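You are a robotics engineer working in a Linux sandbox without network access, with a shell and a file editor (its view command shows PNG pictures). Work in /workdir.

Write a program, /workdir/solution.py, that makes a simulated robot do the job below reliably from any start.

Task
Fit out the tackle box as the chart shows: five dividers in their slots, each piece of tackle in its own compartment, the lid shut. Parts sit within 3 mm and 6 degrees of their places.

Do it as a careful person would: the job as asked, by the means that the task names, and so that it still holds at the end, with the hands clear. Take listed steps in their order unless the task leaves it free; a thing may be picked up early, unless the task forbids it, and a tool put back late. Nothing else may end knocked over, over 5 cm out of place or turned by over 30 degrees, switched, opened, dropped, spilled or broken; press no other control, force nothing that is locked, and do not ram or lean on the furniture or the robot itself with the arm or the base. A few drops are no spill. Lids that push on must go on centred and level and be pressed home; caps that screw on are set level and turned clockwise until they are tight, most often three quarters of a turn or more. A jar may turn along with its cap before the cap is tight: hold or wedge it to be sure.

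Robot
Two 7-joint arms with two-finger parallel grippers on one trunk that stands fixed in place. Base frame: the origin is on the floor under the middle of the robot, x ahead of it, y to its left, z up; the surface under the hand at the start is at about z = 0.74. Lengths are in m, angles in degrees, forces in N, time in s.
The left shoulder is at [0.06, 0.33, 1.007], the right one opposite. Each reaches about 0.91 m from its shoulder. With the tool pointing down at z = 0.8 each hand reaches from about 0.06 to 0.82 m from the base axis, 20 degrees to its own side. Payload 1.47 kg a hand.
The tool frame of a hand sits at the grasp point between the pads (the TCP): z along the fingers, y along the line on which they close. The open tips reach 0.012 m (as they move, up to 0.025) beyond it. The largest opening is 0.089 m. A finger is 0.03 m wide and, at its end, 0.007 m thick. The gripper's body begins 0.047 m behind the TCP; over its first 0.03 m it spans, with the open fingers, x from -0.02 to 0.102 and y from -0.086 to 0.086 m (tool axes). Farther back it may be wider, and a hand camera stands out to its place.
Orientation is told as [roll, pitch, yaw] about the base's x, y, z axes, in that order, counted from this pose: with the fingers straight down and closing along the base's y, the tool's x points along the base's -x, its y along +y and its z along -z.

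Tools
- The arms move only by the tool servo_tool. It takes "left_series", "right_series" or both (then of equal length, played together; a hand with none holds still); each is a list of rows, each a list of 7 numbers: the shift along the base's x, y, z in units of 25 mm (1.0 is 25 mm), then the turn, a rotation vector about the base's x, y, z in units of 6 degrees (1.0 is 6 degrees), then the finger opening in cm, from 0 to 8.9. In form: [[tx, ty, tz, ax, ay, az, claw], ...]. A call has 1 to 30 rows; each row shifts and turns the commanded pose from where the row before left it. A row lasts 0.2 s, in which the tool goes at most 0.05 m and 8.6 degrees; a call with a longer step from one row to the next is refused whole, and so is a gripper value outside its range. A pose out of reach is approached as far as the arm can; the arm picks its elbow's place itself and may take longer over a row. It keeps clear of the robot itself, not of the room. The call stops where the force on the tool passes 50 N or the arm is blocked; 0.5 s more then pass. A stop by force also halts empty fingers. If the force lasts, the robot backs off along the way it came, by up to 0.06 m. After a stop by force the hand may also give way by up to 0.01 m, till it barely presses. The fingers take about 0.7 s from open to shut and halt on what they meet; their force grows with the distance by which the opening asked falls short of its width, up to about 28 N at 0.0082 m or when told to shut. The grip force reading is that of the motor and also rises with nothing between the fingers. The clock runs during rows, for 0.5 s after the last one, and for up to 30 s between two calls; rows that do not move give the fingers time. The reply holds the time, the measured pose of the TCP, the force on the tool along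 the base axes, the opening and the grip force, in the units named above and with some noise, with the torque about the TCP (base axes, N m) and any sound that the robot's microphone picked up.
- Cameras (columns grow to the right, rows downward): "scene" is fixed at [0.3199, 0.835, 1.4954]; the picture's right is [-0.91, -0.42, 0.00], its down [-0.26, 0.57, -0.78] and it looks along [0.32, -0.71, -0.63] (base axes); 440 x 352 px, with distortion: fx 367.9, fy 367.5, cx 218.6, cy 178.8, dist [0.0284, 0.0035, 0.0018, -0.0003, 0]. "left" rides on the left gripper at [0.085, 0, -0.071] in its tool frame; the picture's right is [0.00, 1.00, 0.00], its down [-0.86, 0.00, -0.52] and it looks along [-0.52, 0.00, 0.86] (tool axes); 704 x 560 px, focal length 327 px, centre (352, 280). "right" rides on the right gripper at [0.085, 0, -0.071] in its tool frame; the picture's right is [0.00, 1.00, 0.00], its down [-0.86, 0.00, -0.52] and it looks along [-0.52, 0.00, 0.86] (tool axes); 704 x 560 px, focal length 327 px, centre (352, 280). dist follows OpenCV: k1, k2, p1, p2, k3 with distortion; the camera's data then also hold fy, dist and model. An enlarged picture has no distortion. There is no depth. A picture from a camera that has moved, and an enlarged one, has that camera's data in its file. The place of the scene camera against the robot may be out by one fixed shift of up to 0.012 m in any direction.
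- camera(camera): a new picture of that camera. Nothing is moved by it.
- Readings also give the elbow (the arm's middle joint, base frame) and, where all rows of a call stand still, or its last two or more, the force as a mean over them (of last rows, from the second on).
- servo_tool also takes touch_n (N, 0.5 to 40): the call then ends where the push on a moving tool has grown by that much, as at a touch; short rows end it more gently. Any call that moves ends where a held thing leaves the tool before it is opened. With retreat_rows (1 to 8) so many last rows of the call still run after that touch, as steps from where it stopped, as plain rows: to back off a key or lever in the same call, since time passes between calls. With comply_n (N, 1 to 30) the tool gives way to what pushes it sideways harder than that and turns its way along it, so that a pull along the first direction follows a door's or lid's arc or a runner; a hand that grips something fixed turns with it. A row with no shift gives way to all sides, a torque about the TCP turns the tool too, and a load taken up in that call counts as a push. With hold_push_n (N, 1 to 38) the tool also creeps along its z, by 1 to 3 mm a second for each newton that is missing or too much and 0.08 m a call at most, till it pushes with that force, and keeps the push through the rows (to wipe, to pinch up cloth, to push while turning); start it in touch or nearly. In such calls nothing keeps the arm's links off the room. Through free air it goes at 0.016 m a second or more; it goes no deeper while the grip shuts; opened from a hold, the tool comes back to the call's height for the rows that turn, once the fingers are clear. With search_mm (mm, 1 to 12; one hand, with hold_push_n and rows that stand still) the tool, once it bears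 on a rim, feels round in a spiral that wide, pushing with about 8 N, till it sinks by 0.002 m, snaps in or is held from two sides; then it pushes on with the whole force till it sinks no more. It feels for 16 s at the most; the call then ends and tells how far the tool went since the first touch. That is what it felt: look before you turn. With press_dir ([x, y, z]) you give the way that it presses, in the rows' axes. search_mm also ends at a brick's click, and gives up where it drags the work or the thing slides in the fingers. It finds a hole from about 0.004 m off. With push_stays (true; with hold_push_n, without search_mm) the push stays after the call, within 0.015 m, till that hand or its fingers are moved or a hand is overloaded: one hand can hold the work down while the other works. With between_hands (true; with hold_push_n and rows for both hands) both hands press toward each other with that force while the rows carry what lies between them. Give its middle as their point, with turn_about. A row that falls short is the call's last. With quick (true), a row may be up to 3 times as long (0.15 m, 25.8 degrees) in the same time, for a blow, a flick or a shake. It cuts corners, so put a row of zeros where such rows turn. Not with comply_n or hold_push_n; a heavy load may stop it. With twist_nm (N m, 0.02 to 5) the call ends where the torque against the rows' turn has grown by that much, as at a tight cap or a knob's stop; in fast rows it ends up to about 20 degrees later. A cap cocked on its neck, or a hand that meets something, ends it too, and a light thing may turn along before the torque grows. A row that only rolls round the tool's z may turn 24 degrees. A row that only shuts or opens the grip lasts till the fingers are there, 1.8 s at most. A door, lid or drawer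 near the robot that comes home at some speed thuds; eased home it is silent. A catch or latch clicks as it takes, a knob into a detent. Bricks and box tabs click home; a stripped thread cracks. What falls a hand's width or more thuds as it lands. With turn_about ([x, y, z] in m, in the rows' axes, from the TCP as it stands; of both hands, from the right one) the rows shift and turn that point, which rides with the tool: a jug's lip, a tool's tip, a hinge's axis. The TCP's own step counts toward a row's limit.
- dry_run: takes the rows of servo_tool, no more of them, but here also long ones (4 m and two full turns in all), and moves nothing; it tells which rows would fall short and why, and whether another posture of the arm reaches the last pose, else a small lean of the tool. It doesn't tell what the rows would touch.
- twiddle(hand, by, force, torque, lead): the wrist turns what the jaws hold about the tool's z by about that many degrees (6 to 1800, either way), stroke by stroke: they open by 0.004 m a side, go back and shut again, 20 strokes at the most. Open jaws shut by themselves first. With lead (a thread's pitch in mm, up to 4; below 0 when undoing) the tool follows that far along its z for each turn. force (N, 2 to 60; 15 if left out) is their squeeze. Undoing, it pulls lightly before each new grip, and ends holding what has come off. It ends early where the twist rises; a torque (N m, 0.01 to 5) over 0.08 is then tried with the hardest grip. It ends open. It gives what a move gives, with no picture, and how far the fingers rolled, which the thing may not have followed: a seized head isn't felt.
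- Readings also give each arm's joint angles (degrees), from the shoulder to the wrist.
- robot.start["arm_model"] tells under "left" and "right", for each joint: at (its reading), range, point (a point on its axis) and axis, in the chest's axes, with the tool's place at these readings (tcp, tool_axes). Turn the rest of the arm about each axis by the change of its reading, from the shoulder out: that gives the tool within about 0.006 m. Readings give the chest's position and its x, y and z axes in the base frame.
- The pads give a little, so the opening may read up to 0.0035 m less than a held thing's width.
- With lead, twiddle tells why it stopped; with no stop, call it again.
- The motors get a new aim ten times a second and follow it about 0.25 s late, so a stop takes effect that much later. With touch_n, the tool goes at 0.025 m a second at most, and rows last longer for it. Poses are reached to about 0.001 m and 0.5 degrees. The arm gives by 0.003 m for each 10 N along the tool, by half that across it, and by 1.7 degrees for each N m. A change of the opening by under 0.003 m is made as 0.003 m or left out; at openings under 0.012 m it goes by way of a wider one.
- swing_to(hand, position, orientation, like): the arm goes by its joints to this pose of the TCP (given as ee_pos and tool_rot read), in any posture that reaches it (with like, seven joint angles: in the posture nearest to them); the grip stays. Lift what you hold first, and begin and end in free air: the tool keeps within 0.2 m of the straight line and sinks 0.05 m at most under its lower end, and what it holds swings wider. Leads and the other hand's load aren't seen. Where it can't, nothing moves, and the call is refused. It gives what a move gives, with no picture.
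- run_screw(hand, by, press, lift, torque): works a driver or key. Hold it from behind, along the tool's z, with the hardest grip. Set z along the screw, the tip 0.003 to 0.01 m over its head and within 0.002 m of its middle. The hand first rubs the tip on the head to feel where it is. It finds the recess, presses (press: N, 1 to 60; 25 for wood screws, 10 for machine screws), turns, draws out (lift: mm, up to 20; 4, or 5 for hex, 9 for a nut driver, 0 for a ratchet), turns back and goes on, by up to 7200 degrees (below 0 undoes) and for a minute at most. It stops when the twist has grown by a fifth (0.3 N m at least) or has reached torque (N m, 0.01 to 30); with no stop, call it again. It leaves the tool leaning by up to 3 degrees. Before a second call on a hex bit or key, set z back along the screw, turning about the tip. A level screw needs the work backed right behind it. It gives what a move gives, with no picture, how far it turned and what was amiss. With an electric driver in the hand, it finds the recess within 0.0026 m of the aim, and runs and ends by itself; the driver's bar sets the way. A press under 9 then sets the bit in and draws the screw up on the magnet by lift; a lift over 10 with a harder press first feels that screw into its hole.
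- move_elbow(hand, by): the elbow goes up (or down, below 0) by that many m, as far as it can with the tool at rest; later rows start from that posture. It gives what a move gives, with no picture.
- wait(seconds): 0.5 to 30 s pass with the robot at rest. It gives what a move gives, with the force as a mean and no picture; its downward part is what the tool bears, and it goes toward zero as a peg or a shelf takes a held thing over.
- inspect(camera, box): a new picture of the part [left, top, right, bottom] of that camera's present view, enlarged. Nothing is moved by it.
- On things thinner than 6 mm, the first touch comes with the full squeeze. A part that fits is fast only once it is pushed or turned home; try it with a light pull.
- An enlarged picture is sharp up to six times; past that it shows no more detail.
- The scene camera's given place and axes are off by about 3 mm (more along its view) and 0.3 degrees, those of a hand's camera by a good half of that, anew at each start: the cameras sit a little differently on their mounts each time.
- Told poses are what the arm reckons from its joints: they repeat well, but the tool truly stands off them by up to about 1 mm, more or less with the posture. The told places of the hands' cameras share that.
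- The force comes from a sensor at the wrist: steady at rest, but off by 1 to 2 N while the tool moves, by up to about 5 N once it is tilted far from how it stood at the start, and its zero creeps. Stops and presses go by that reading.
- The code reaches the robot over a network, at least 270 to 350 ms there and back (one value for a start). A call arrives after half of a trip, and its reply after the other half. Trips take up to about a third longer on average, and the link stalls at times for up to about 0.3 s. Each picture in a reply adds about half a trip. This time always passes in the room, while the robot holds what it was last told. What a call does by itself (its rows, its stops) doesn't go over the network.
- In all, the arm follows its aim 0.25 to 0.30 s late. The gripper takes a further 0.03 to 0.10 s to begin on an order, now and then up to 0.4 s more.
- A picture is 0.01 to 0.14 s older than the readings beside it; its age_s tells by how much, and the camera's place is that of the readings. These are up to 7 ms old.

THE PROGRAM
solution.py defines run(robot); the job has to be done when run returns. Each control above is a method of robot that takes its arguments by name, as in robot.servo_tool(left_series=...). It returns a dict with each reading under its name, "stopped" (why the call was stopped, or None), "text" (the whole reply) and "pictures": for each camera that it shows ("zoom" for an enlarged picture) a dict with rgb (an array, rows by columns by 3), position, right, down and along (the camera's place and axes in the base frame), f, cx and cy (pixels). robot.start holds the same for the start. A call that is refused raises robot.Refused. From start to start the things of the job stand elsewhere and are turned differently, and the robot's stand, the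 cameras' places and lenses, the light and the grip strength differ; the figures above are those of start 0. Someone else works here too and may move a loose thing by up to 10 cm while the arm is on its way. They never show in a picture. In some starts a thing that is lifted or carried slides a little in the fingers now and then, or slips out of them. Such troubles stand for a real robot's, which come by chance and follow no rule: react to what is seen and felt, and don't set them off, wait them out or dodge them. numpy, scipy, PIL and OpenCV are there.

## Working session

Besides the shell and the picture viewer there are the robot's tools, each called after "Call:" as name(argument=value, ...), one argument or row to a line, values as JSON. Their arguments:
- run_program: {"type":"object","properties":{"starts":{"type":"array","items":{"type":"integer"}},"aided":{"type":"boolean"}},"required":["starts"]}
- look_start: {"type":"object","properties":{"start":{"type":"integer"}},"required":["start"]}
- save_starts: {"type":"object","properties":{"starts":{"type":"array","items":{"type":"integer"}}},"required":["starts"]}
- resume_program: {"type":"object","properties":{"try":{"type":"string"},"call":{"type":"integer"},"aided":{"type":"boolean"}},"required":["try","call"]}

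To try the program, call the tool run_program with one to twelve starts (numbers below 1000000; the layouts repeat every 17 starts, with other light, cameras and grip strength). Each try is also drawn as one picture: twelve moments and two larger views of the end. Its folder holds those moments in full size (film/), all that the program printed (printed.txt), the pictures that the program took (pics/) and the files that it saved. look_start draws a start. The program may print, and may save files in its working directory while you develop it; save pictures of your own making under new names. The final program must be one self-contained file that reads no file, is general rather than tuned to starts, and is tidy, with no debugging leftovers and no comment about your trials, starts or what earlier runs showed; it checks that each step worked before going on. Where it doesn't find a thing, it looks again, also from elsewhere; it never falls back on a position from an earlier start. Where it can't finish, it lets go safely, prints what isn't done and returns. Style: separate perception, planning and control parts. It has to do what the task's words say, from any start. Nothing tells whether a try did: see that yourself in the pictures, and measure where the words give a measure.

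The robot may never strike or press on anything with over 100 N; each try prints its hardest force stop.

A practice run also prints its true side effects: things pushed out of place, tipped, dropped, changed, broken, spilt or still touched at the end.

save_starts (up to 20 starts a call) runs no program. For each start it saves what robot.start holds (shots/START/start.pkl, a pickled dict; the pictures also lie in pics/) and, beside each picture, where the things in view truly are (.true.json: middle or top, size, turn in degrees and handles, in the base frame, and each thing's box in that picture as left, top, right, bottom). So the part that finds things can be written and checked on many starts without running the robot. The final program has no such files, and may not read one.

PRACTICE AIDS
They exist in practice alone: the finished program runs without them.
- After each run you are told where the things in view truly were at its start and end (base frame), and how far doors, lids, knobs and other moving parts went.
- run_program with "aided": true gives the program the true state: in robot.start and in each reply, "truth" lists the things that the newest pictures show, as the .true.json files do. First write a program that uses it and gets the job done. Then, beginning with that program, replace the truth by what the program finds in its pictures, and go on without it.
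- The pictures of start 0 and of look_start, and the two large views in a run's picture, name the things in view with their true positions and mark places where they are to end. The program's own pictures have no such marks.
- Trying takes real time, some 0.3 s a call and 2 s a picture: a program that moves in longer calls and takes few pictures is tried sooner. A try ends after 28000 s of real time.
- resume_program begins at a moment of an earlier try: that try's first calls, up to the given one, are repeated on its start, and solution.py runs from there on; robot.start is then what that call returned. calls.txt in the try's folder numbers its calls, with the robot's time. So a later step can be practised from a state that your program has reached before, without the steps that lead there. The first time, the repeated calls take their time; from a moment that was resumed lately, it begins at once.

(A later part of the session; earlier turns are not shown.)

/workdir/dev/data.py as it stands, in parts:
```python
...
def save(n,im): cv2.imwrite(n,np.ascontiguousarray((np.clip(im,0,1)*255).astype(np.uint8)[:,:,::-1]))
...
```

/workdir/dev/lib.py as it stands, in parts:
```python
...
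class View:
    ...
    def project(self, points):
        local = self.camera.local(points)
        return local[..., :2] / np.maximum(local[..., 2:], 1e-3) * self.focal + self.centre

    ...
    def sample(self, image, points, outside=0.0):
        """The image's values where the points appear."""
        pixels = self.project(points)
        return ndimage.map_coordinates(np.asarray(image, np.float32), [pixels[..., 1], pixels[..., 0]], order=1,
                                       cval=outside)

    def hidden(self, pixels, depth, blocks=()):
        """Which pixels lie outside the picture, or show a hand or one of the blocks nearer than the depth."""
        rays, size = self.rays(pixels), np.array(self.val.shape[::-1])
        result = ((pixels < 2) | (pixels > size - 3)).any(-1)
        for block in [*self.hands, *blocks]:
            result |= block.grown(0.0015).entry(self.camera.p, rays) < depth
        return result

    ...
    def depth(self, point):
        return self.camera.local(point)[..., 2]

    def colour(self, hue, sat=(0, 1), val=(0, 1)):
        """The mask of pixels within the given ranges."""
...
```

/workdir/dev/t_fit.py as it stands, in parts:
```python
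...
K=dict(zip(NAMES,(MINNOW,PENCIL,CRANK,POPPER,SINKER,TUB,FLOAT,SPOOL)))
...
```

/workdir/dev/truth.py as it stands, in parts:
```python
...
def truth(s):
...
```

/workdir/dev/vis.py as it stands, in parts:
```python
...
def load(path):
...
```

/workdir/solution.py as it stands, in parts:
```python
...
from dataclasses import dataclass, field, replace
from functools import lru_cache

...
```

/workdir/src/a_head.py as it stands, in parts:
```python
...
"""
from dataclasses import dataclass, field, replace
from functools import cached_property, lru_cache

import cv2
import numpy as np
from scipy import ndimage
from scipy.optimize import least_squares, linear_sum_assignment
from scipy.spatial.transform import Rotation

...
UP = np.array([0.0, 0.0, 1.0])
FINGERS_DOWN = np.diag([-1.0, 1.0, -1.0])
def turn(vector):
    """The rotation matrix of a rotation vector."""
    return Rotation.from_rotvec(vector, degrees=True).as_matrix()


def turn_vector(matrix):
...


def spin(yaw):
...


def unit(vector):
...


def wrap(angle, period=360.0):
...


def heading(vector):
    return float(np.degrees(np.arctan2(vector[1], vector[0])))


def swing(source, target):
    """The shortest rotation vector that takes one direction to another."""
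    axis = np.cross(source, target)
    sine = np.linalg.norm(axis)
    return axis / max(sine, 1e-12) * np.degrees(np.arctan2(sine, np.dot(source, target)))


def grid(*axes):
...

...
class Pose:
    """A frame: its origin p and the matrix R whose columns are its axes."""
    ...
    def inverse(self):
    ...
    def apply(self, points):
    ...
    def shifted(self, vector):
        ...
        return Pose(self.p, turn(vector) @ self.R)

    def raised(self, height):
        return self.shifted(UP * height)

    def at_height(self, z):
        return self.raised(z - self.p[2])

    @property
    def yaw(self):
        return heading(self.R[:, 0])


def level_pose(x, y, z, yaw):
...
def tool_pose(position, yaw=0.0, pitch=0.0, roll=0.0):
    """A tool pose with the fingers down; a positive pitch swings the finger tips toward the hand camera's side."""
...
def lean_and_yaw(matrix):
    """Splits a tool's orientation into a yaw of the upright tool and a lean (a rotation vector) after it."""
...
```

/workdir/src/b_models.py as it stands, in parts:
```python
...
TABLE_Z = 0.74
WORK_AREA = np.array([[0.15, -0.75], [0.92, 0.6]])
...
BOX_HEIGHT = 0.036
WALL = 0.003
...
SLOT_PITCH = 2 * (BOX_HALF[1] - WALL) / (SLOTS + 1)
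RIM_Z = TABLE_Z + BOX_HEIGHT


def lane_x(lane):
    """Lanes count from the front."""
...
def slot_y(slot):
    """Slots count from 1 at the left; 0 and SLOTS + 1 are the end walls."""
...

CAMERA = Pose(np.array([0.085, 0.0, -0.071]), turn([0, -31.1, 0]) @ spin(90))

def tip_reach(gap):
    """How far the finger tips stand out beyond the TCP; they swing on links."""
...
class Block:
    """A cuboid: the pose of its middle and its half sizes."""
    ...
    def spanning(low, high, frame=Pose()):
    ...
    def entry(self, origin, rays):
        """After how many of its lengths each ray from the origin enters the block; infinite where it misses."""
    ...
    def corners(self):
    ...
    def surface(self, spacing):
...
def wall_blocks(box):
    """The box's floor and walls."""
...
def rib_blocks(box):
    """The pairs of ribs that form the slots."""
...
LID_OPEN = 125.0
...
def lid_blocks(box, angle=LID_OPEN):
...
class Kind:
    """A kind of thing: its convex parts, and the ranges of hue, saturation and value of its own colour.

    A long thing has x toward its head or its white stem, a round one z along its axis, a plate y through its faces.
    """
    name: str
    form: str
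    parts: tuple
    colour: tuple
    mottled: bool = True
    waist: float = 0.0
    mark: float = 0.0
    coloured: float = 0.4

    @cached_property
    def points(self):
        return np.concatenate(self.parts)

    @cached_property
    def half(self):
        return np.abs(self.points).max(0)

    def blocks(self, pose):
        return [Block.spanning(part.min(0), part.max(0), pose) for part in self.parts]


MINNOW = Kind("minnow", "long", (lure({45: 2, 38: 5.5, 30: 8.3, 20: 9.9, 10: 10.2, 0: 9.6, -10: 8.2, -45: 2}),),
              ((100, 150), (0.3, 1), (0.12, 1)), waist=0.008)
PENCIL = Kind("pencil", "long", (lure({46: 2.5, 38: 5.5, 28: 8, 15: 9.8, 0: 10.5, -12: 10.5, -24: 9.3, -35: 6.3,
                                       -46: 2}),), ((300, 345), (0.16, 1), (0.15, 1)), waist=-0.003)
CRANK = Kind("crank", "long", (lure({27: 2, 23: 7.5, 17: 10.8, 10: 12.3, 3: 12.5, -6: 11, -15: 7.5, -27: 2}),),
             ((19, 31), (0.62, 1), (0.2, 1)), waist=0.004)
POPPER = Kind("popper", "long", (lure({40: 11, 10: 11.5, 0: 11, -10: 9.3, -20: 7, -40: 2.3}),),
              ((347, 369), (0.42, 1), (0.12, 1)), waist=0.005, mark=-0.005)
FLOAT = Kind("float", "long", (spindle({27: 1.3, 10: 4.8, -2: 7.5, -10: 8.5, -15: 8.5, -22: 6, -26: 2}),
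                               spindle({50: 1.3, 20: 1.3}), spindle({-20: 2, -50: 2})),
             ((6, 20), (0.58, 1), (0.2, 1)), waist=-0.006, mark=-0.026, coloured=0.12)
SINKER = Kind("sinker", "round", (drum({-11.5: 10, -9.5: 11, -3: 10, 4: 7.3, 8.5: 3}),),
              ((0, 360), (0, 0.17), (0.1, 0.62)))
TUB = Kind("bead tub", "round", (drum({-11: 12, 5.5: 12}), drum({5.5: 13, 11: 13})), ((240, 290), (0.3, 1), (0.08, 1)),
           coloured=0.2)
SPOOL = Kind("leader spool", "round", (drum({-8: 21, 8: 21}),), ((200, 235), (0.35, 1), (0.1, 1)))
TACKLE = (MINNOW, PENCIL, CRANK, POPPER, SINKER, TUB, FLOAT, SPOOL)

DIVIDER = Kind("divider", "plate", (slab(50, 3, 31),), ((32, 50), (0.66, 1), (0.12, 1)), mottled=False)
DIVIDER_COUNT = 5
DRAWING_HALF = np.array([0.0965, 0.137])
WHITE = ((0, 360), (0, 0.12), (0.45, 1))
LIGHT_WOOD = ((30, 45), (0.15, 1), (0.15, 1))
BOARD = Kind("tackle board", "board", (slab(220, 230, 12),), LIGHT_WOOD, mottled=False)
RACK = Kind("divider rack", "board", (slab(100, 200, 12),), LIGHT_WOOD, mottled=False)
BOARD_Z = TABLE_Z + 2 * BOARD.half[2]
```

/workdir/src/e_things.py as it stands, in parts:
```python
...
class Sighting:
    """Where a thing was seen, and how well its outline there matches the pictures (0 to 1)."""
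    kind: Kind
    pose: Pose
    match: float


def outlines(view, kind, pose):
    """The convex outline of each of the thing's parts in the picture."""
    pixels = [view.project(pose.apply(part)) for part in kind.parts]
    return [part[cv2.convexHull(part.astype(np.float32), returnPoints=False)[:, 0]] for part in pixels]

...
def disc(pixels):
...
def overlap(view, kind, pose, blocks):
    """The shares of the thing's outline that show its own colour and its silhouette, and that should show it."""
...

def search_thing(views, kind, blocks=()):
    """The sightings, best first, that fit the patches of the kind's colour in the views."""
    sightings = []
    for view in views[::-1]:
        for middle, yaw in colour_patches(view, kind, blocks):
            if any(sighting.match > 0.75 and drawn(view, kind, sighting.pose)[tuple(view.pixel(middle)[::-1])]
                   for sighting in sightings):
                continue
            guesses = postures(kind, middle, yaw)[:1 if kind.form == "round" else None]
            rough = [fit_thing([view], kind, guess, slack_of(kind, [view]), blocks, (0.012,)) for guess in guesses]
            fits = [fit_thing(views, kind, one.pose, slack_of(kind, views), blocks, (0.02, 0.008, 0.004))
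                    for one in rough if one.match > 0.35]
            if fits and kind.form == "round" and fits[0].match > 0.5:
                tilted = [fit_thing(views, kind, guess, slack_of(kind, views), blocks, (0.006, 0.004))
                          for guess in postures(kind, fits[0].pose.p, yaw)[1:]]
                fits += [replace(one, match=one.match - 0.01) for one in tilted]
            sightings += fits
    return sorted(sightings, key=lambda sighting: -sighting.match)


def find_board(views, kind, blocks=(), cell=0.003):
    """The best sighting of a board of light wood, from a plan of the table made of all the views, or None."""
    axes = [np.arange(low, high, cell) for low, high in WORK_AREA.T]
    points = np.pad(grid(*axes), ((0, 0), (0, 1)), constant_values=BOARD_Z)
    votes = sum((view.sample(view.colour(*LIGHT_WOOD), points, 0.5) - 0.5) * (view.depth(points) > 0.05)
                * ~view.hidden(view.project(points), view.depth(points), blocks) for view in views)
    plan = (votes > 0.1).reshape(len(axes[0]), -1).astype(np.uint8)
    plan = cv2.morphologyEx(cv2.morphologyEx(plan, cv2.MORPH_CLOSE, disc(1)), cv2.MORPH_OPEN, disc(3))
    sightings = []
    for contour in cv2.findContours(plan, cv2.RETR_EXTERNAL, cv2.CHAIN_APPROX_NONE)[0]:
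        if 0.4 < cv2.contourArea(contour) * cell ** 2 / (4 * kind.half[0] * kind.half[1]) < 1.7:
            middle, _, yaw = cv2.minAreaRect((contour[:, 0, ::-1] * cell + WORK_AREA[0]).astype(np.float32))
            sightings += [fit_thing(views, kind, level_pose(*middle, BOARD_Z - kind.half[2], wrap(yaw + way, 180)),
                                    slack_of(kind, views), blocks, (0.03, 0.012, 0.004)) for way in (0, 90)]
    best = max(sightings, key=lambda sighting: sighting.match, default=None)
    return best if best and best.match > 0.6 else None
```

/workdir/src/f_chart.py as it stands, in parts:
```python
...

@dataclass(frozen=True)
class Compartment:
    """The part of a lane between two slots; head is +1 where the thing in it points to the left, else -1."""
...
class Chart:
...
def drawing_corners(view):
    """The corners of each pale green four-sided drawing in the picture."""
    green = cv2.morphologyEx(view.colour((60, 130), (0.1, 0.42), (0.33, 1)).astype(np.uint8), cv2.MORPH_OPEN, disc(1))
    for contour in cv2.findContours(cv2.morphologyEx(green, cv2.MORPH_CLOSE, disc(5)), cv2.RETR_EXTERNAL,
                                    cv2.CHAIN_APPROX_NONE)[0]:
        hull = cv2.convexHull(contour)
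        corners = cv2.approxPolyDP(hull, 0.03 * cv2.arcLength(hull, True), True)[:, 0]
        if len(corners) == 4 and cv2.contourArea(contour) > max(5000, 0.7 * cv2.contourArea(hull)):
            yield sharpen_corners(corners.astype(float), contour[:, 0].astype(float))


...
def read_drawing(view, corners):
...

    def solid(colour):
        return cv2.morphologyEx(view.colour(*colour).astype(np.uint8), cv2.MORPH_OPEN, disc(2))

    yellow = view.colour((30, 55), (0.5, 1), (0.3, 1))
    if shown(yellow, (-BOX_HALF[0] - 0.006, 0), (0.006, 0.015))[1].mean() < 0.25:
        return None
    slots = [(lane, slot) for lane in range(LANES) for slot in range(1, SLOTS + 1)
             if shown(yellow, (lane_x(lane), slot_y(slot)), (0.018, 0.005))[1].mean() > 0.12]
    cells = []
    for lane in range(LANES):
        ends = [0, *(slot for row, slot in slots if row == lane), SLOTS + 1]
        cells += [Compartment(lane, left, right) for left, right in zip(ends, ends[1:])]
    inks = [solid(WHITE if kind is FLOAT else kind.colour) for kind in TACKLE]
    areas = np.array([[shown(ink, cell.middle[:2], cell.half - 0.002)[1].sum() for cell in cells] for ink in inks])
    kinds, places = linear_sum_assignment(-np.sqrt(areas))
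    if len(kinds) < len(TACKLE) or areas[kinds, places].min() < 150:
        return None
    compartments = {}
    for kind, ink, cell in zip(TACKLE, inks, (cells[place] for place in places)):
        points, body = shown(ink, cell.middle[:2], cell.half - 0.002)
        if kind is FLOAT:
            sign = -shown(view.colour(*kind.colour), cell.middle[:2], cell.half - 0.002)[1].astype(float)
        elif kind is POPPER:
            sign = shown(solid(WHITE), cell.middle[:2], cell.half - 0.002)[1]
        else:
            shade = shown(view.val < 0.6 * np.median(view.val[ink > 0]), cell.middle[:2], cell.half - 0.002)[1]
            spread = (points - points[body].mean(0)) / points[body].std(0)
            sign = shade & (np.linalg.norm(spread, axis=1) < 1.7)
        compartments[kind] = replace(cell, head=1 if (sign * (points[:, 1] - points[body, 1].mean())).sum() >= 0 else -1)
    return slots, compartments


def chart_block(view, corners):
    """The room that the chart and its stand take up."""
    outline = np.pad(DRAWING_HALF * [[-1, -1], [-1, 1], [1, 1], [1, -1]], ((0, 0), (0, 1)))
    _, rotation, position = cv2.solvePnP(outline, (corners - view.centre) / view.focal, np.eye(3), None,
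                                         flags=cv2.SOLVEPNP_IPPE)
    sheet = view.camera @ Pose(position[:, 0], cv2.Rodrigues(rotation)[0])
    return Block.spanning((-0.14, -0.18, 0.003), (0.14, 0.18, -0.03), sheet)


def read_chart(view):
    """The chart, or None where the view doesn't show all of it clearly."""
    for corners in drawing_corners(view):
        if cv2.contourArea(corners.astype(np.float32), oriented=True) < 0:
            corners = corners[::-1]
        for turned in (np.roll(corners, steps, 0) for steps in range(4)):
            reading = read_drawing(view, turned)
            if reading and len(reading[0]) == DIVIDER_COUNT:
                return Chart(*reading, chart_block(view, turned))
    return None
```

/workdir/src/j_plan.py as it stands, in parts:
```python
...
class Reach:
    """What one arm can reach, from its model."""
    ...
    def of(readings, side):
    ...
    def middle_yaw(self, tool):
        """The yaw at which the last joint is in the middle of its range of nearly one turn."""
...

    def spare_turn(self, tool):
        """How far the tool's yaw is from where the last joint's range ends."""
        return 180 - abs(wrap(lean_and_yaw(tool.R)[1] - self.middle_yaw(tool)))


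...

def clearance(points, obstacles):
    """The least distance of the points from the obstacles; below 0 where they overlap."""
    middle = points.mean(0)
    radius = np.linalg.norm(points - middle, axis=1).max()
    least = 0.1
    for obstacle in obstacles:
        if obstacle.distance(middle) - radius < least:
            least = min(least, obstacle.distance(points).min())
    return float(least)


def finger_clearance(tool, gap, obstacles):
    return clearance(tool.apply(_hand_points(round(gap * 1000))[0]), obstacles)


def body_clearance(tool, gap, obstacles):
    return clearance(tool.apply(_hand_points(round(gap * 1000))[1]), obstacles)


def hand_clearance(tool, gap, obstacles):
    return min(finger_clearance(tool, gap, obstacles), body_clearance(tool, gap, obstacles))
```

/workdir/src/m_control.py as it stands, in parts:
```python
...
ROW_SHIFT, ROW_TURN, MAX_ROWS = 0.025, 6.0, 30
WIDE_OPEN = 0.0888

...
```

View /workdir/dev/a.png

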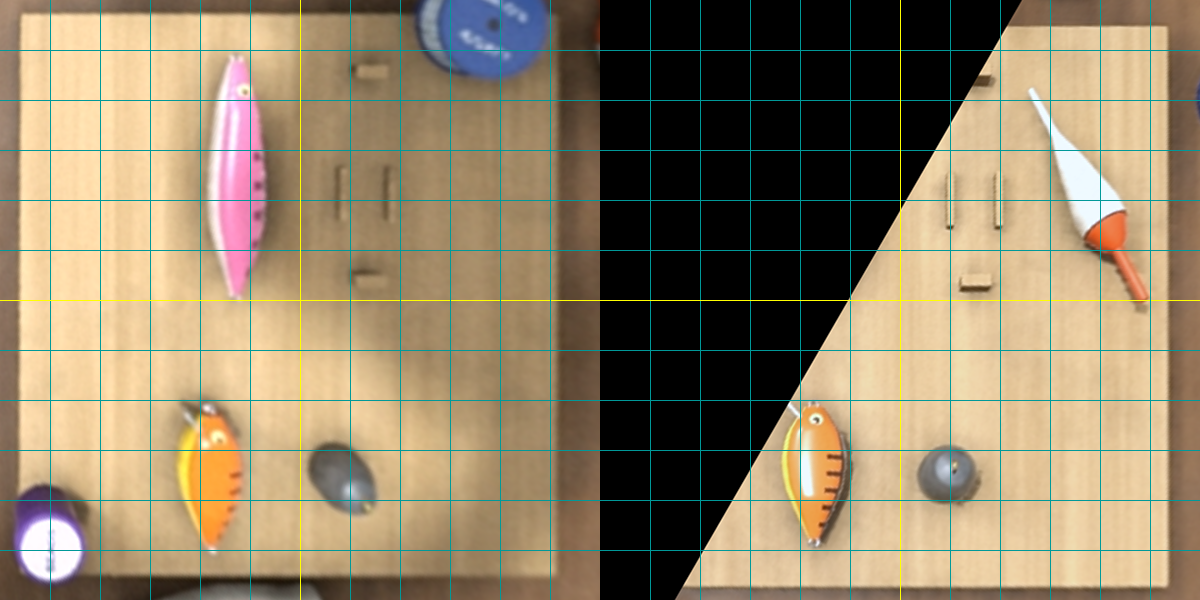

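```bash
cd /workdir; python - <<'E'
s=open('src/a_head.py').read()
s=s.replace("return Rotation.from_rotvec(vector, degrees=True).as_matrix()","return cv2.Rodrigues(np.radians(np.asarray(vector, float)))[0]")
s=s.replace("from dataclasses import","import heapq\nfrom dataclasses import").replace("from scipy.spatial.transform","from scipy.spatial import ConvexHull\nfrom scipy.spatial.transform").replace("import lru_cache","import lru_cache").replace("\nimport cv2","from itertools import islice, product\n\nimport cv2")
s=s.replace('''def heading(vector):''','''def cross(a, b):
    return np.array([a[1] * b[2] - a[2] * b[1], a[2] * b[0] - a[0] * b[2], a[0] * b[1] - a[1] * b[0]])


def angle_between(a, b):
    return float(np.degrees(np.arctan2(np.linalg.norm(cross(a, b)), np.dot(a, b))))


def heading(vector):''')
s=s.replace('''    axis = np.cross(source, target)
    sine = np.linalg.norm(axis)
    return axis / max(sine, 1e-12) * np.degrees(np.arctan2(sine, np.dot(source, target)))''','''    axis = cross(source, target)
    return axis / max(np.linalg.norm(axis), 1e-12) * angle_between(source, target)''')
s=s.replace('''    @property
    def yaw(self):''','''    def turned_about(self, point, vector):
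        return Pose(point + turn(vector) @ (self.p - point), turn(vector) @ self.R)

    def apart(self, other):
        """The distance and the angle between two poses."""
        return float(np.linalg.norm(self.p - other.p)), float(np.linalg.norm(turn_vector(self.R @ other.R.T)))

    @property
    def yaw(self):''')
open('src/a_head.py','w').write(s)

s=open('src/b_models.py').read()
s=s.replace('''    def blocks(self, pose):
        return [Block.spanning(part.min(0), part.max(0), pose) for part in self.parts]
''','''    @cached_property
    def faces(self):
        return [np.unique(ConvexHull(part).equations.round(6), axis=0) for part in self.parts]

    @cached_property
    def skin(self):
        """Points all over the thing."""
        if self.form == "plate":
            return Block(Pose(), self.half).surface(0.006)
        return self.points[::2]

    def resting(self, pose, z):
        """The pose at that height at which the thing's lowest point lies on the level z."""
        return pose.raised(z - pose.apply(self.points)[:, 2].min())
''')
s=s.replace("    coloured: float = 0.4\n","    coloured: float = 0.4\n    bite: float = 0.0055\n")
s=s.replace("(0.1, 0.62)))","(0.1, 0.62)), bite=0.0065)").replace("coloured=0.2)","coloured=0.2, bite=-0.002)").replace("((200, 235), (0.35, 1), (0.1, 1)))","((200, 235), (0.35, 1), (0.1, 1)), bite=0.002)").replace("(0.12, 1)), mottled=False)","(0.12, 1)), mottled=False,\n               bite=0.001)")
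s=s.replace("RIM_Z = TABLE_Z + BOX_HEIGHT\n","RIM_Z = TABLE_Z + BOX_HEIGHT\nFLOOR_Z = TABLE_Z + WALL\n")
s=s.replace("WHITE = ((0, 360), (0, 0.12), (0.45, 1))\n","TABLE_WOOD = ((14, 30), (0.12, 0.65), (0.12, 1))\n").replace("np.array([0.0965, 0.137])","np.array([0.1125, 0.16])")
s+='''TABLE = Block.spanning((0.1, -1.5, 0), (1.5, 1.5, TABLE_Z))
RACK_PITCH = 0.04


def board_blocks(board):
    """The tackle board with the rails and pegs of its cradle."""
    top = BOARD.half[2]
    return ([Block(board, BOARD.half)]
            + [Block.spanning((x - 0.002, 0.029, top), (x + 0.002, 0.053, top + 0.005), board) for x in (0.018, 0.038)]
            + [Block.spanning((0.022, y - 0.003, top), (0.036, y + 0.003, top + 0.007), board) for y in (0.007, 0.09)])


def rack_places(rack):
    """The poses in which dividers stand in the rack."""
    return [rack @ Pose(np.array([0, RACK_PITCH * (place - (DIVIDER_COUNT - 1) / 2), RACK.half[2] + DIVIDER.half[2]]))
            for place in range(DIVIDER_COUNT)]


def rack_blocks(rack):
    """The rack with a pair of rails at each place."""
    low = -DIVIDER.half[2]
    return [Block(rack, RACK.half)] + [
        Block.spanning((-0.029, side * 0.0025, low), (0.029, side * 0.0065, low + 0.008), place)
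        for place in rack_places(rack) for side in (-1, 1)]


def divider_seat(box, lane, slot):
    return box @ Pose(np.array([lane_x(lane), slot_y(slot), WALL - BOX_HEIGHT + DIVIDER.half[2]]))

'''
open('src/b_models.py','w').write(s)

s=open('src/e_things.py').read()
s=s.replace('''    match: float

''','''    match: float

    def distance(self, points):
        local = self.pose.local(points)
        return np.min([(local @ faces[:, :3].T + faces[:, 3]).max(-1) for faces in self.kind.faces], 0)

''')
s=s.replace('''def search_thing(''','''def label_up(views, tub):
    """The sighting of the tub, turned so that its z points out of the end with the white label."""
    votes = 0.0
    for view, end in product(views, (-1, 1)):
        spots = tub.pose.apply(np.pad(grid(*[np.linspace(-0.006, 0.006, 5)] * 2), ((0, 0), (0, 1)),
                                      constant_values=end * TUB.half[2]))
        facing = end * tub.pose.R[:, 2] @ unit(view.camera.p - spots[12])
        if facing > 0.15 and not view.hidden(view.project(spots), view.depth(spots)).all():
            votes += end * facing * (0.4 - view.sample(view.sat < 0.25, spots).mean()) * -1
    return tub if votes >= 0 else replace(tub, pose=tub.pose @ Pose(R=turn([180, 0, 0])))


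def search_thing(''').replace("end * facing * (0.4 - view.sample(view.sat < 0.25, spots).mean()) * -1","end * facing * (view.sample(view.sat < 0.25, spots).mean() - 0.3)")
a=s.index('def find_board'); b=s.index('    plan = cv2.morphologyEx(cv2')
s=s[:a]+'''PLAN_CELL = 0.003


def plan_of(views, colour, z, blocks=()):
    """A plan of the level z over the work area: 1 where most of the views that show a place show that colour there."""
    axes = [np.arange(low, high, PLAN_CELL) for low, high in WORK_AREA.T]
    points = np.pad(grid(*axes), ((0, 0), (0, 1)), constant_values=z)
    votes = sum((view.sample(view.colour(*colour), points, 0.5) - 0.5) * (view.depth(points) > 0.05)
                * ~view.hidden(view.project(points), view.depth(points), blocks) for view in views)
    return (votes > 0.1).reshape(len(axes[0]), -1).astype(np.uint8)


def bare_table(views):
    """Places on the table, each with the radius within which the views show nothing but the table's top."""
    plan = cv2.morphologyEx(plan_of(views, TABLE_WOOD, TABLE_Z), cv2.MORPH_CLOSE, disc(1))
    room = ndimage.distance_transform_edt(np.pad(plan, 1))[1:-1:5, 1:-1:5] * PLAN_CELL
    return [(np.array([*(cell * 5 * PLAN_CELL + WORK_AREA[0]), TABLE_Z]), room[tuple(cell)])
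            for cell in np.argwhere(room > 0.025)]


def find_board(views, kind, blocks=()):
    """The best sighting of a board of light wood, or None."""
    plan, cell = plan_of(views, LIGHT_WOOD, BOARD_Z, blocks), PLAN_CELL
'''+s[b:]
s=s.replace('''    return sorted(sightings, key=lambda sighting: -sighting.match)
''','''    sightings = [label_up(views, sighting) if kind is TUB else sighting for sighting in sightings]
    return sorted(sightings, key=lambda sighting: -sighting.match)
''')
open('src/e_things.py','w').write(s)

s=open('src/f_chart.py').read()
s=s.replace('''    green = cv2.morphologyEx(view.colour((60, 130), (0.1, 0.42), (0.33, 1)).astype(np.uint8), cv2.MORPH_OPEN, disc(1))''','''    green = cv2.morphologyEx(view.colour(*PALE_GREEN).astype(np.uint8), cv2.MORPH_OPEN, disc(1))''').replace("@dataclass(frozen=True)\nclass Comp","PALE_GREEN = ((60, 130), (0.08, 0.42), (0.3, 1))\n\n\n@dataclass(frozen=True)\nclass Comp")
s=s.replace('''    def solid(colour):
        return cv2.morphologyEx(view.colour(*colour).astype(np.uint8), cv2.MORPH_OPEN, disc(2))
''','''    def solid(mask):
        return cv2.morphologyEx(mask.astype(np.uint8), cv2.MORPH_OPEN, disc(2))
''')
s=s.replace('''    inks = [solid(WHITE if kind is FLOAT else kind.colour) for kind in TACKLE]
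''','''    paper = view.colour(*PALE_GREEN) & (cv2.fillConvexPoly(np.zeros(view.val.shape), corners.astype(np.int32), 1) > 0)
    white = (view.val > 0.8 * np.median(view.val[paper])) & (view.sat < 0.2) & ~view.colour(
        (50, 140), (0.6 * np.median(view.sat[paper]), 1))
    grey = (view.val < 0.75 * np.median(view.val[paper])) & (view.sat < 0.25) & ~paper
    inks = [solid({FLOAT: white, SINKER: grey}.get(kind, view.colour(*kind.colour))) for kind in TACKLE]
''').replace("solid(WHITE)","solid(white)")
s=s.replace("(-0.14, -0.18, 0.003), (0.14, 0.18, -0.03)","(-0.15, -0.205, 0.003), (0.165, 0.205, -0.03)")
s=s.replace('''        if cv2.contourArea(corners.astype''','''        sides = np.linspace(corners, np.roll(corners, 1, 0), 12).reshape(-1, 2)
        if view.hidden(sides + 0.03 * (sides - corners.mean(0)), 0.2).any():
            continue
        if cv2.contourArea(corners.astype''')
open('src/f_chart.py','w').write(s)

s=open('src/j_plan.py').read()
s=s.replace('''    def spare_turn(self, tool):''','''    def within(self, tool, spare=0.02):
        """The pose, drawn toward the shoulder until the arm has that much to spare."""
        toward = unit((self.shoulder - tool.p) * [1, 1, 0])
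        poses = (tool.shifted(toward * way) for way in np.arange(0, 0.4, 0.01))
        return next((pose for pose in poses if self.spare(pose) >= spare), tool)

    def strain(self, tool):
        """A cost for a pose that leans, stretches the arm or winds up the wrist; infinite out of reach."""
        spare = self.spare(tool)
        if spare < 0.012:
            return np.inf
        return ((angle_between(tool.R[:, 2], -UP) / 12) ** 2 + 150 * max(0.035 - spare, 0)
                + max(25 - self.spare_turn(tool), 0) * (0.15 if spare > 0.08 else 0.4))

    def sweep(self, start, yaw, goals, step, turn_step=8.0):
        """Poses along straight moves through the goals, which turn the way round that the last joint allows."""
        poses = []
        for goal in goals:
            lean, (last_lean, last_yaw) = lean_and_yaw(start.R)[0], lean_and_yaw(goal.R)
            last_yaw, middle = yaw + wrap(last_yaw - yaw), self.middle_yaw(goal)
            if abs(last_yaw - middle) > 183 and (abs(last_yaw - yaw) > 20 or np.linalg.norm(goal.p - start.p) > 0.12):
                last_yaw = middle + wrap(last_yaw - middle)
            angle = np.hypot(np.linalg.norm(last_lean - lean), last_yaw - yaw) + 0.3 * np.linalg.norm(last_lean - lean)
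            count = int(np.ceil(max(np.linalg.norm(goal.p - start.p) / step, angle / turn_step, 1)))
            poses += [Pose(start.p + t * (goal.p - start.p),
                           turn(lean + t * (last_lean - lean)) @ spin(yaw + t * (last_yaw - yaw)) @ FINGERS_DOWN)
                      for t in np.arange(1, count + 1) / count]
            start, yaw = goal, last_yaw
        return poses

    def spare_turn(self, tool):''')
a=s.index('def clearance'); b=s.index('def finger_clearance')
s=s[:a]+'''def clearance(points, obstacles, enough=0.03):
    """The least distance of the points from the obstacles, up to enough; below 0 where they overlap."""
    middle = (points.min(0) + points.max(0)) / 2
    radius = np.linalg.norm(points - middle, axis=1).max()
    for obstacle in obstacles:
        if obstacle.distance(middle) - radius < enough:
            enough = min(enough, obstacle.distance(points).min())
    return float(enough)


def nearby(obstacles, point, radius):
    return [obstacle for obstacle in obstacles if obstacle.distance(point) < radius]


'''+s[b:]
s=s.replace("[0]), obstacles)","[0]), obstacles, enough)").replace("[1]), obstacles)","[1]), obstacles, enough)").replace("clearance(tool, gap, obstacles):","clearance(tool, gap, obstacles, enough=0.03):")
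s=s.replace("return min(finger_clearance(tool, gap, obstacles), body_clearance(tool, gap, obstacles))","return body_clearance(tool, gap, obstacles, finger_clearance(tool, gap, obstacles, enough))")
open('src/j_plan.py','w').write(s)
E
cat > src/k_scene.py <<'E'

@dataclass
class Scene:
    """What is known of the table at present."""
    box: Pose
    lid: float = LID_OPEN
    chart: Chart = None
    board: Pose = None
    rack: Pose = None
    loose: list = field(default_factory=list)
    seated: set = field(default_factory=set)
    packed: set = field(default_factory=set)
    bare: list = field(default_factory=list)

    def screens(self):
        """What may hide a thing from a camera."""
        return (wall_blocks(self.box) + lid_blocks(self.box, self.lid) + ([self.chart.block] if self.chart else [])
                + [Block(divider_seat(self.box, *slot), DIVIDER.half) for slot in self.seated])

    def obstacles(self, apart_from=None):
        return ([TABLE] + self.screens() + rib_blocks(self.box) + (board_blocks(self.board) if self.board else [])
                + (rack_blocks(self.rack) if self.rack else [])
                + [thing for thing in self.loose if thing is not apart_from])

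    def loose_of(self, kind):
        return [thing for thing in self.loose if thing.kind is kind]

    def note(self, old, new):
        """Puts a new sighting in the place of an old one; either may be None."""
        self.loose = [thing for thing in self.loose if thing is not old] + ([new] if new else [])


# ---- Ways and viewpoints ---------------------------------------------------------------------------------------------

def plan_route(reach, start, yaw, goal, gap, obstacles, load=None):
    """Poses to pass through to a goal, clear of the obstacles; load holds points of a held thing, in the tool frame."""
    def room(pose):
        free = hand_clearance(pose, gap, obstacles, 0.02)
        return free if load is None else clearance(pose.apply(load), obstacles, free)

    def routes():
        yield [goal]
        for drawn_in, height in product((0.02, 0.1, 0.2), (0.8, 0.85, 0.9, 0.98)):
            height = max(height, min(start.p[2], goal.p[2]))
            yield [*(reach.within(pose.at_height(max(pose.p[2], height)), drawn_in) for pose in (start, goal)), goal]

    wanted, best = min(room(start), room(goal)) - 0.003, (-np.inf, None)
    for route in routes():
        least = np.inf
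        for pose in reach.sweep(start, yaw, route, 0.02, 12.0):
            least = min(least, room(pose), 0.02 + reach.spare(pose))
            if least <= best[0]:
                break
        if least >= wanted:
            return route
        if least > best[0]:
            best = (least, route)
    return best[1] if best[0] > 0 else None


def camera_pose(position, target, above=8.0):
    """The tool pose that has its camera at a position, looking over a target so that the fingers don't hide it."""
    sight = np.asarray(target) - position
    pitch = angle_between(CAMERA.R[:, 2], UP) - angle_between(sight, -UP) - above
    return Pose(np.array(position, float), tool_pose(position, heading(sight), pitch).R) @ Pose(-CAMERA.p)


def close_views(reach, point, yaw, obstacles):
    """Tool poses, best first, from which the camera sees a point from near by, with a yaw near the given one."""
    options = []
    for offset, pitch, roll in product(range(-45, 46, 15), (0, -15, 15, -30), (0, -15, 15)):
        tool = tool_pose(point, yaw + offset, pitch, roll) @ Pose(np.array([0, 0, -0.1]))
        options.append((reach.strain(tool) + abs(offset) / 10, tool))
    for cost, tool in sorted(options, key=lambda option: option[0]):
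        camera = (tool @ CAMERA).p
        if (cost < np.inf and hand_clearance(tool, WIDE_OPEN, obstacles) > 0.02
                and all(block.entry(camera, point - camera) > 0.8 for block in obstacles if isinstance(block, Block))):
            yield cost, tool


def watch_posts(box, sign, bearings):
    """Tool poses at one side of the box, from which the camera sees what is held over it."""
    for bearing in bearings:
        position = box.apply(spin(-sign * bearing) @ [-0.35, 0, 0.15])
        yield camera_pose(position, box.p)


# ---- Taking hold and letting go --------------------------------------------------------------------------------------

@dataclass(frozen=True, eq=False)
class Grasp:
    """A tool pose round a thing, the thing's pose in the tool frame and its width, and the opening to come with."""
    tool: Pose
    held: Pose
    width: float
    opening: float

    @property
    def way_in(self):
        return most_downward(self.tool.R[:, 1])


@dataclass(frozen=True, eq=False)
class Rest:
    """A pose in which a thing may be left, and from how high above it it may be let go."""
    pose: Pose
    cost: float = 0.0
    drop: float = 0.002


@dataclass(frozen=True, eq=False)
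class Release:
    """Where to let go of a thing for a rest, and how wide to open."""
    rest: Rest
    tool: Pose
    opening: float


def most_downward(closing):
    return unit(closing * closing[2] - UP)


def closing_lines(thing):
    """The directions along which the fingers may close on a thing, each with the thing's pose to go by."""
    axes, form = thing.pose.R, thing.kind.form
    if form == "plate":
        line = axes[:, 1] if abs(axes[2, 1]) < 0.7 else axes[:, 0]
        return [(line, thing.pose), (-line, thing.pose)]
    axis = axes[:, 0] if form == "long" else axes[:, 2]
    level = unit(cross(UP, axis) + [1e-4, 0, 0] - axis * 1e-4 * axis[0])
    lines = [turn(axis * angle) @ level for angle in range(0, 360, 10 if abs(axis[2]) < 0.7 else 15)]
    return [(line, thing.pose if form == "long" else
             Pose(thing.pose.p, np.column_stack([cross(line, axis), line, axis])))
            for line in lines if abs(line[2]) < 0.55]


def grasp_at(kind, pose, axes, obstacles):
    """The cost of the best grasp with the tool's axes as given, and that grasp; None where the fingers have no room."""
    across = (pose.apply(kind.points) - pose.p) @ axes[:, 1]
    width, middle = np.ptp(across), pose.apply([kind.waist, 0, 0])
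    bite = kind.bite if kind.form != "round" or abs(pose.R[2, 2]) > 0.7 else 0.0055
    options = [(abs(aside) * 300 + short * 1500 + (0.018 - play) * 500, aside, short, play) for aside, short, play
               in product((0, -0.004, 0.004, -0.008, 0.008), (0, 0.0015, 0.003), (0.018, 0.012, 0.007))]
    for cost, aside, short, play in sorted(options):
        tool = Pose(middle + axes @ [aside, 0, bite - short - tip_reach(width)], axes)
        grasp = Grasp(tool, tool.inverse() @ pose, width, width + play)
        if finger_clearance(tool, width, obstacles, 0.002) < 0.0015:
            continue
        if all(finger_clearance(tool.shifted(-back * grasp.way_in), grasp.opening + play / 6, obstacles, 0.002) > 0.0012
               for back in (0, 0.015)):
            room = min(body_clearance(tool.shifted(-back * grasp.way_in), grasp.opening, obstacles) for back in (0, 0.05))
            return (cost + 300 * max(0.015 - room, 0), grasp) if room > 0.005 else None
    return None


def release_at(kind, held, width, rest, obstacles):
    """The cost of letting go as low over a rest as the hand has room for, and that release; None where it has none."""
    lowest, opening = rest.pose @ held.inverse(), width + (0.008 if kind is DIVIDER else 0.004)
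    near = nearby(obstacles, rest.pose.p, 0.08)
    for drop in np.arange(0, rest.drop + 1e-6, 0.002):
        tool = lowest.raised(drop)
        if (finger_clearance(tool, opening, near, 0.002) > 0.001 and finger_clearance(tool, width, near, 0.002) > 0.001
                and all(finger_clearance(tool.raised(up), opening, near, 0.002) > 0.001 for up in (0.008, 0.016))):
            room = body_clearance(tool, opening, obstacles)
            if room > 0.005:
                return 150 * drop + 300 * max(0.012 - room, 0), Release(rest, tool, opening)
    return None


def in_order(options, work_out):
    """Yields (cost, result), cheapest first; work_out gives an option's further cost and its result, or None."""
    ready = []
    for number, (cost, *option) in enumerate(sorted(options, key=lambda option: option[0])):
        if cost == np.inf:
            break
        while ready and ready[0][0] <= cost:
            yield heapq.heappop(ready)[::2]
        worked = work_out(*option)
        if worked:
            heapq.heappush(ready, (cost + worked[0], number, worked[1]))
    yield from (entry[::2] for entry in sorted(ready))


def rest_cost(reach, held, rest):
    return rest.cost + reach.strain((rest.pose @ held.inverse()).raised(rest.drop))


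def plan_releases(reach, kind, held, width, rests, obstacles):
    """The ways, best first, to leave a held thing in one of the rests."""
    return in_order([(rest_cost(reach, held, rest), rest) for rest in rests],
                    lambda rest: release_at(kind, held, width, rest, obstacles))


def plan_transfers(reach, thing, rests, obstacles, limit=60.0):
    """The pairs of a grasp and a release, best first, that bring a thing to one of the rests."""
    kind, options, grasps = thing.kind, [], {}
    near = nearby(obstacles, thing.pose.p, 0.25)
    for (line, pose), pitch in product(closing_lines(thing), (0, -8, 8, -16, 16, -24, 24, -34, 34, -45, 45)):
        along = turn(line * pitch) @ most_downward(line)
        tool = Pose(pose.p - 0.02 * along, np.column_stack([cross(line, along), line, along]))
        cost = reach.strain(tool.raised(0.02)) + (abs(line[2]) * 6) ** 2 / 2
        if cost < limit:
            held = tool.inverse() @ pose
            options += [(cost + rest_cost(reach, held, rest), pose, tool, rest) for rest in rests
                        if cost + rest.cost < limit and (rest.pose.R @ held.R.T)[2, 2] < -0.6]

    def work_out(pose, tool, rest):
        if tool not in grasps:
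            grasps[tool] = grasp_at(kind, pose, tool.R, near)
        if grasps[tool]:
            cost, grasp = grasps[tool]
            release = release_at(kind, grasp.held, grasp.width, rest, obstacles)
            return release and (cost + release[0], (grasp, release[1]))

    return in_order([option for option in options if option[0] < limit], work_out)


def compartment_rests(box, cell, kind, any_way_up=False):
    """The ways to lie in a compartment, from exactly as the chart shows it to somewhat tilted."""
    if kind.form == "long":
        turns = [(0.2 * abs(roll) + (pitch / 3) ** 2, spin(90 * cell.head) @ turn([0, pitch, 0]) @ turn([roll, 0, 0]))
                 for roll, pitch in product(range(-30, 31, 10), range(-12, 13, 6))]
    else:
        sides = range(0, 360, 90 if kind is not SPOOL else 180) if any_way_up else (0, 180) if kind is SPOOL else (0,)
        turns = [((abs(roll) + abs(pitch)) ** 2 / 12, spin(yaw) @ turn([roll, pitch, 0]) @ turn([0, side, 0]))
                 for yaw, side in product(range(0, 360, 90), sides)
                 for roll, pitch in ((0, 0), (8, 0), (-8, 0), (0, 8), (0, -8))]
    return [Rest(kind.resting(box @ Pose(cell.middle, axes), FLOOR_Z + 0.0005), cost, 0.034) for cost, axes in turns]


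def slot_rests(box, lane, slot):
    return [Rest(divider_seat(box, lane, slot) @ Pose(R=turn([over, 0, 0]) @ spin(yaw)), 0.0, 0.022)
            for over, yaw in product((0, 180), (0, 180))]
E
sed -i 's/^WIDE_OPEN = 0.0888$//' src/m_control.py; sed -i 's/^CAMERA = Pose/WIDE_OPEN = 0.0888\nCAMERA = Pose/' src/b_models.py
dev/build.sh lib; cat > dev/t_plan.py <<'E'
import sys,time; sys.path.insert(0,'dev')
from t_fit import *
from truth import truth
CELLS={MINNOW:(2,0,3),PENCIL:(2,3,6),CRANK:(1,0,2),POPPER:(1,2,5),SINKER:(1,5,6),TUB:(0,0,1),FLOAT:(0,1,4),SPOOL:(0,4,6)}
SL=[(0,1),(0,4),(1,2),(1,5),(2,3)]
def scene_of(s):
    T=truth(s); g=lambda n:[t for t in T if n in t['name']]
    b=[t for t in T if t['name']=='tackle box'][0]; sc=Scene(level_pose(*b['centre'][:2],RIM_Z,b['yaw']+90))
    for t in g('tackle board'): sc.board=level_pose(*t['centre'][:2],.746,t['yaw']+90)
    for t in g('divider board'): sc.rack=level_pose(*t['centre'][:2],.746,t['yaw']+90)
    for n,k in K.items():
        for t in g(n)[:1]:
            p=level_pose(*t['centre'],t['yaw']+180)
            if k.form=='round': p=p@Pose(R=turn([t['tilt'],0,0]))
            sc.loose.append(Sighting(k,p,1))
    if sc.rack: sc.loose+=[Sighting(DIVIDER,p,1) for p in rack_places(sc.rack)]
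    return sc
def d(c,g,r):
    l=lambda t:'%d/%d'%(lean_and_yaw(t.R)[1],angle_between(t.R[:,2],-UP))
    return 'c%.0f %s>%s d%.0f'%(c,l(g.tool),l(r.tool),1000*((r.tool@g.held).p[2]-r.rest.pose.p[2]))
if __name__=='__main__':
  for s in range(17):
    st=pickle.load(open(f'shots/{s}/start.pkl','rb')); R={x:Reach.of(st,x) for x in ('left','right')}; sc=scene_of(s); out=[]; t0=time.time()
    for th,sl in zip(sc.loose_of(DIVIDER),SL):
        p=next(plan_transfers(R['left'],th,slot_rests(sc.box,*sl),sc.obstacles(th)),None); out.append('%.0f'%p[0] if p else 'NONE')
    sc.seated=set(SL); out=['div '+','.join(out)]
    for th in sc.loose:
        if th.kind is DIVIDER: continue
        p=next(plan_transfers(R['right'],th,compartment_rests(sc.box,Compartment(*CELLS[th.kind]),th.kind),sc.obstacles(th)),None)
        out.append(th.kind.name[:3]+' '+((d(p[0],*p[1]) if p[0]>22 or s==0 else '%.0f'%p[0]) if p else 'NONE'))
    print(s,'%.0fs'%(time.time()-t0),' | '.join(out))
E
python dev/t_plan.py
```

```text
0 17s div 0,0,0,1,1 | min c9 -89/0>-94/10 d32 | pen c5 90/0>86/0 d26 | cra c7 90/0>86/0 d30 | pop NONE | sin c4 -90/0>86/0 d24 | bea c3 -90/0>86/0 d20 | flo c10 -64/9>86/0 d0 | lea c3 -90/0>-4/0 d22
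1 14s div 0,0,0,0,0 | min 6 | pen 5 | cra 4 | pop 4 | sin 4 | bea 3 | flo 3 | lea 8
2 17s div 0,0,0,0,0 | min 5 | pen 5 | cra 4 | pop 4 | sin 4 | bea 3 | flo 4 | lea 3
3 16s div  | min NONE | pen 5 | cra 4 | pop 4 | sin 4 | bea 3 | flo 4 | lea 7
4 16s div  | min 5 | pen 5 | cra 4 | pop 6 | sin 4 | bea NONE | flo 4 | lea 3
5 18s div  | min 5 | pen 5 | cra 4 | pop 5 | sin 4 | bea 3 | flo 4 | lea 3
6 15s div 0,0,0,1,3 | min 7 | pen 5 | cra 4 | pop 13 | sin 4 | bea c36 -79/34>-103/43 d32 | flo 4 | lea 3
7 18s div 0,0,0,0,0 | min 6 | pen 5 | cra 4 | pop 6 | sin 4 | bea 3 | flo 4 | lea 4
8 17s div 0,0,0,1,1 | min 7 | pen 5 | cra 4 | pop 4 | sin 4 | bea 3 | flo 6 | lea 4
9 17s div 0,0,1,4,5 | min 7 | pen 5 | cra 4 | pop 4 | sin 4 | bea 3 | flo 4 | lea 3
10 16s div  | min 5 | pen 5 | cra 4 | pop 4 | sin 4 | bea 3 | flo 4 | lea 11
11 14s div  | min 10 | pen 5 | cra 7 | pop NONE | sin 4 | bea 3 | flo 4 | lea 7
12 14s div 0,0,0,0,0 | min 13 | pen 5 | cra 4 | pop 4 | sin 4 | bea NONE | flo 4 | lea 3
13 15s div  | min c25 -120/8>-97/21 d32 | pen 7 | cra 12 | pop 4 | sin 4 | bea 7 | flo 6 | lea 7
14 15s div  | min 5 | pen 5 | cra 4 | pop 4 | sin 4 | bea 3 | flo 4 | lea 3
15 19s div  | min 14 | pen 5 | cra 6 | pop NONE | sin 4 | bea 3 | flo NONE | lea 3
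16 20s div 0,0,0,0,0 | min 5 | pen 5 | cra 4 | pop 9 | sin 4 | bea 3 | flo 4 | lea 3
```

```bash
cd /workdir; cat > dev/t_top.py <<'E'
import sys; sys.path.insert(0,'dev')
from t_plan import *
def top(sc,px=1000,extra=()):
    im=np.full((480,620,3),255,np.uint8); f=lambda P:np.round(np.column_stack([(0.04-P[:,1])*px,(0.82-P[:,0])*px])*8).astype(np.int32)
    for o in sc.obstacles()[1:]+list(extra):
        if isinstance(o,Block): cv2.polylines(im,[cv2.convexHull(f(o.corners()))],True,(120,120,120),1,cv2.LINE_AA,3)
        else:
            for p in o.kind.parts: cv2.polylines(im,[cv2.convexHull(f(o.pose.apply(p)))],True,(200,0,0),1,cv2.LINE_AA,3)
            cv2.putText(im,o.kind.name[:3]+' %d'%(1000*o.pose.p[2]-740),tuple((f(o.pose.p[None])[0]//8).tolist()),0,.45,(0,0,200),1)
    return im
if __name__=='__main__':
    ims=[top(scene_of(s)) for s in (0,3,11,15)]
    save('dev/a.png',np.vstack([np.hstack(ims[:2]),np.hstack(ims[2:])])/255)
    for s,n in ((3,'minnow'),(11,'popper'),(15,'popper'),(15,'float')): print([(t['centre'],t['yaw'],t['tilt']) for t in truth(s) if n in t['name']])
E
python dev/t_top.py
```

```text
[([0.646, -0.149, 0.748], -78.0, 0)]
[([0.763, -0.297, 0.748], -96.0, 0)]
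[([0.746, -0.366, 0.748], 95.0, 0)]
[([0.776, -0.233, 0.748], -29.0, 19)]
```

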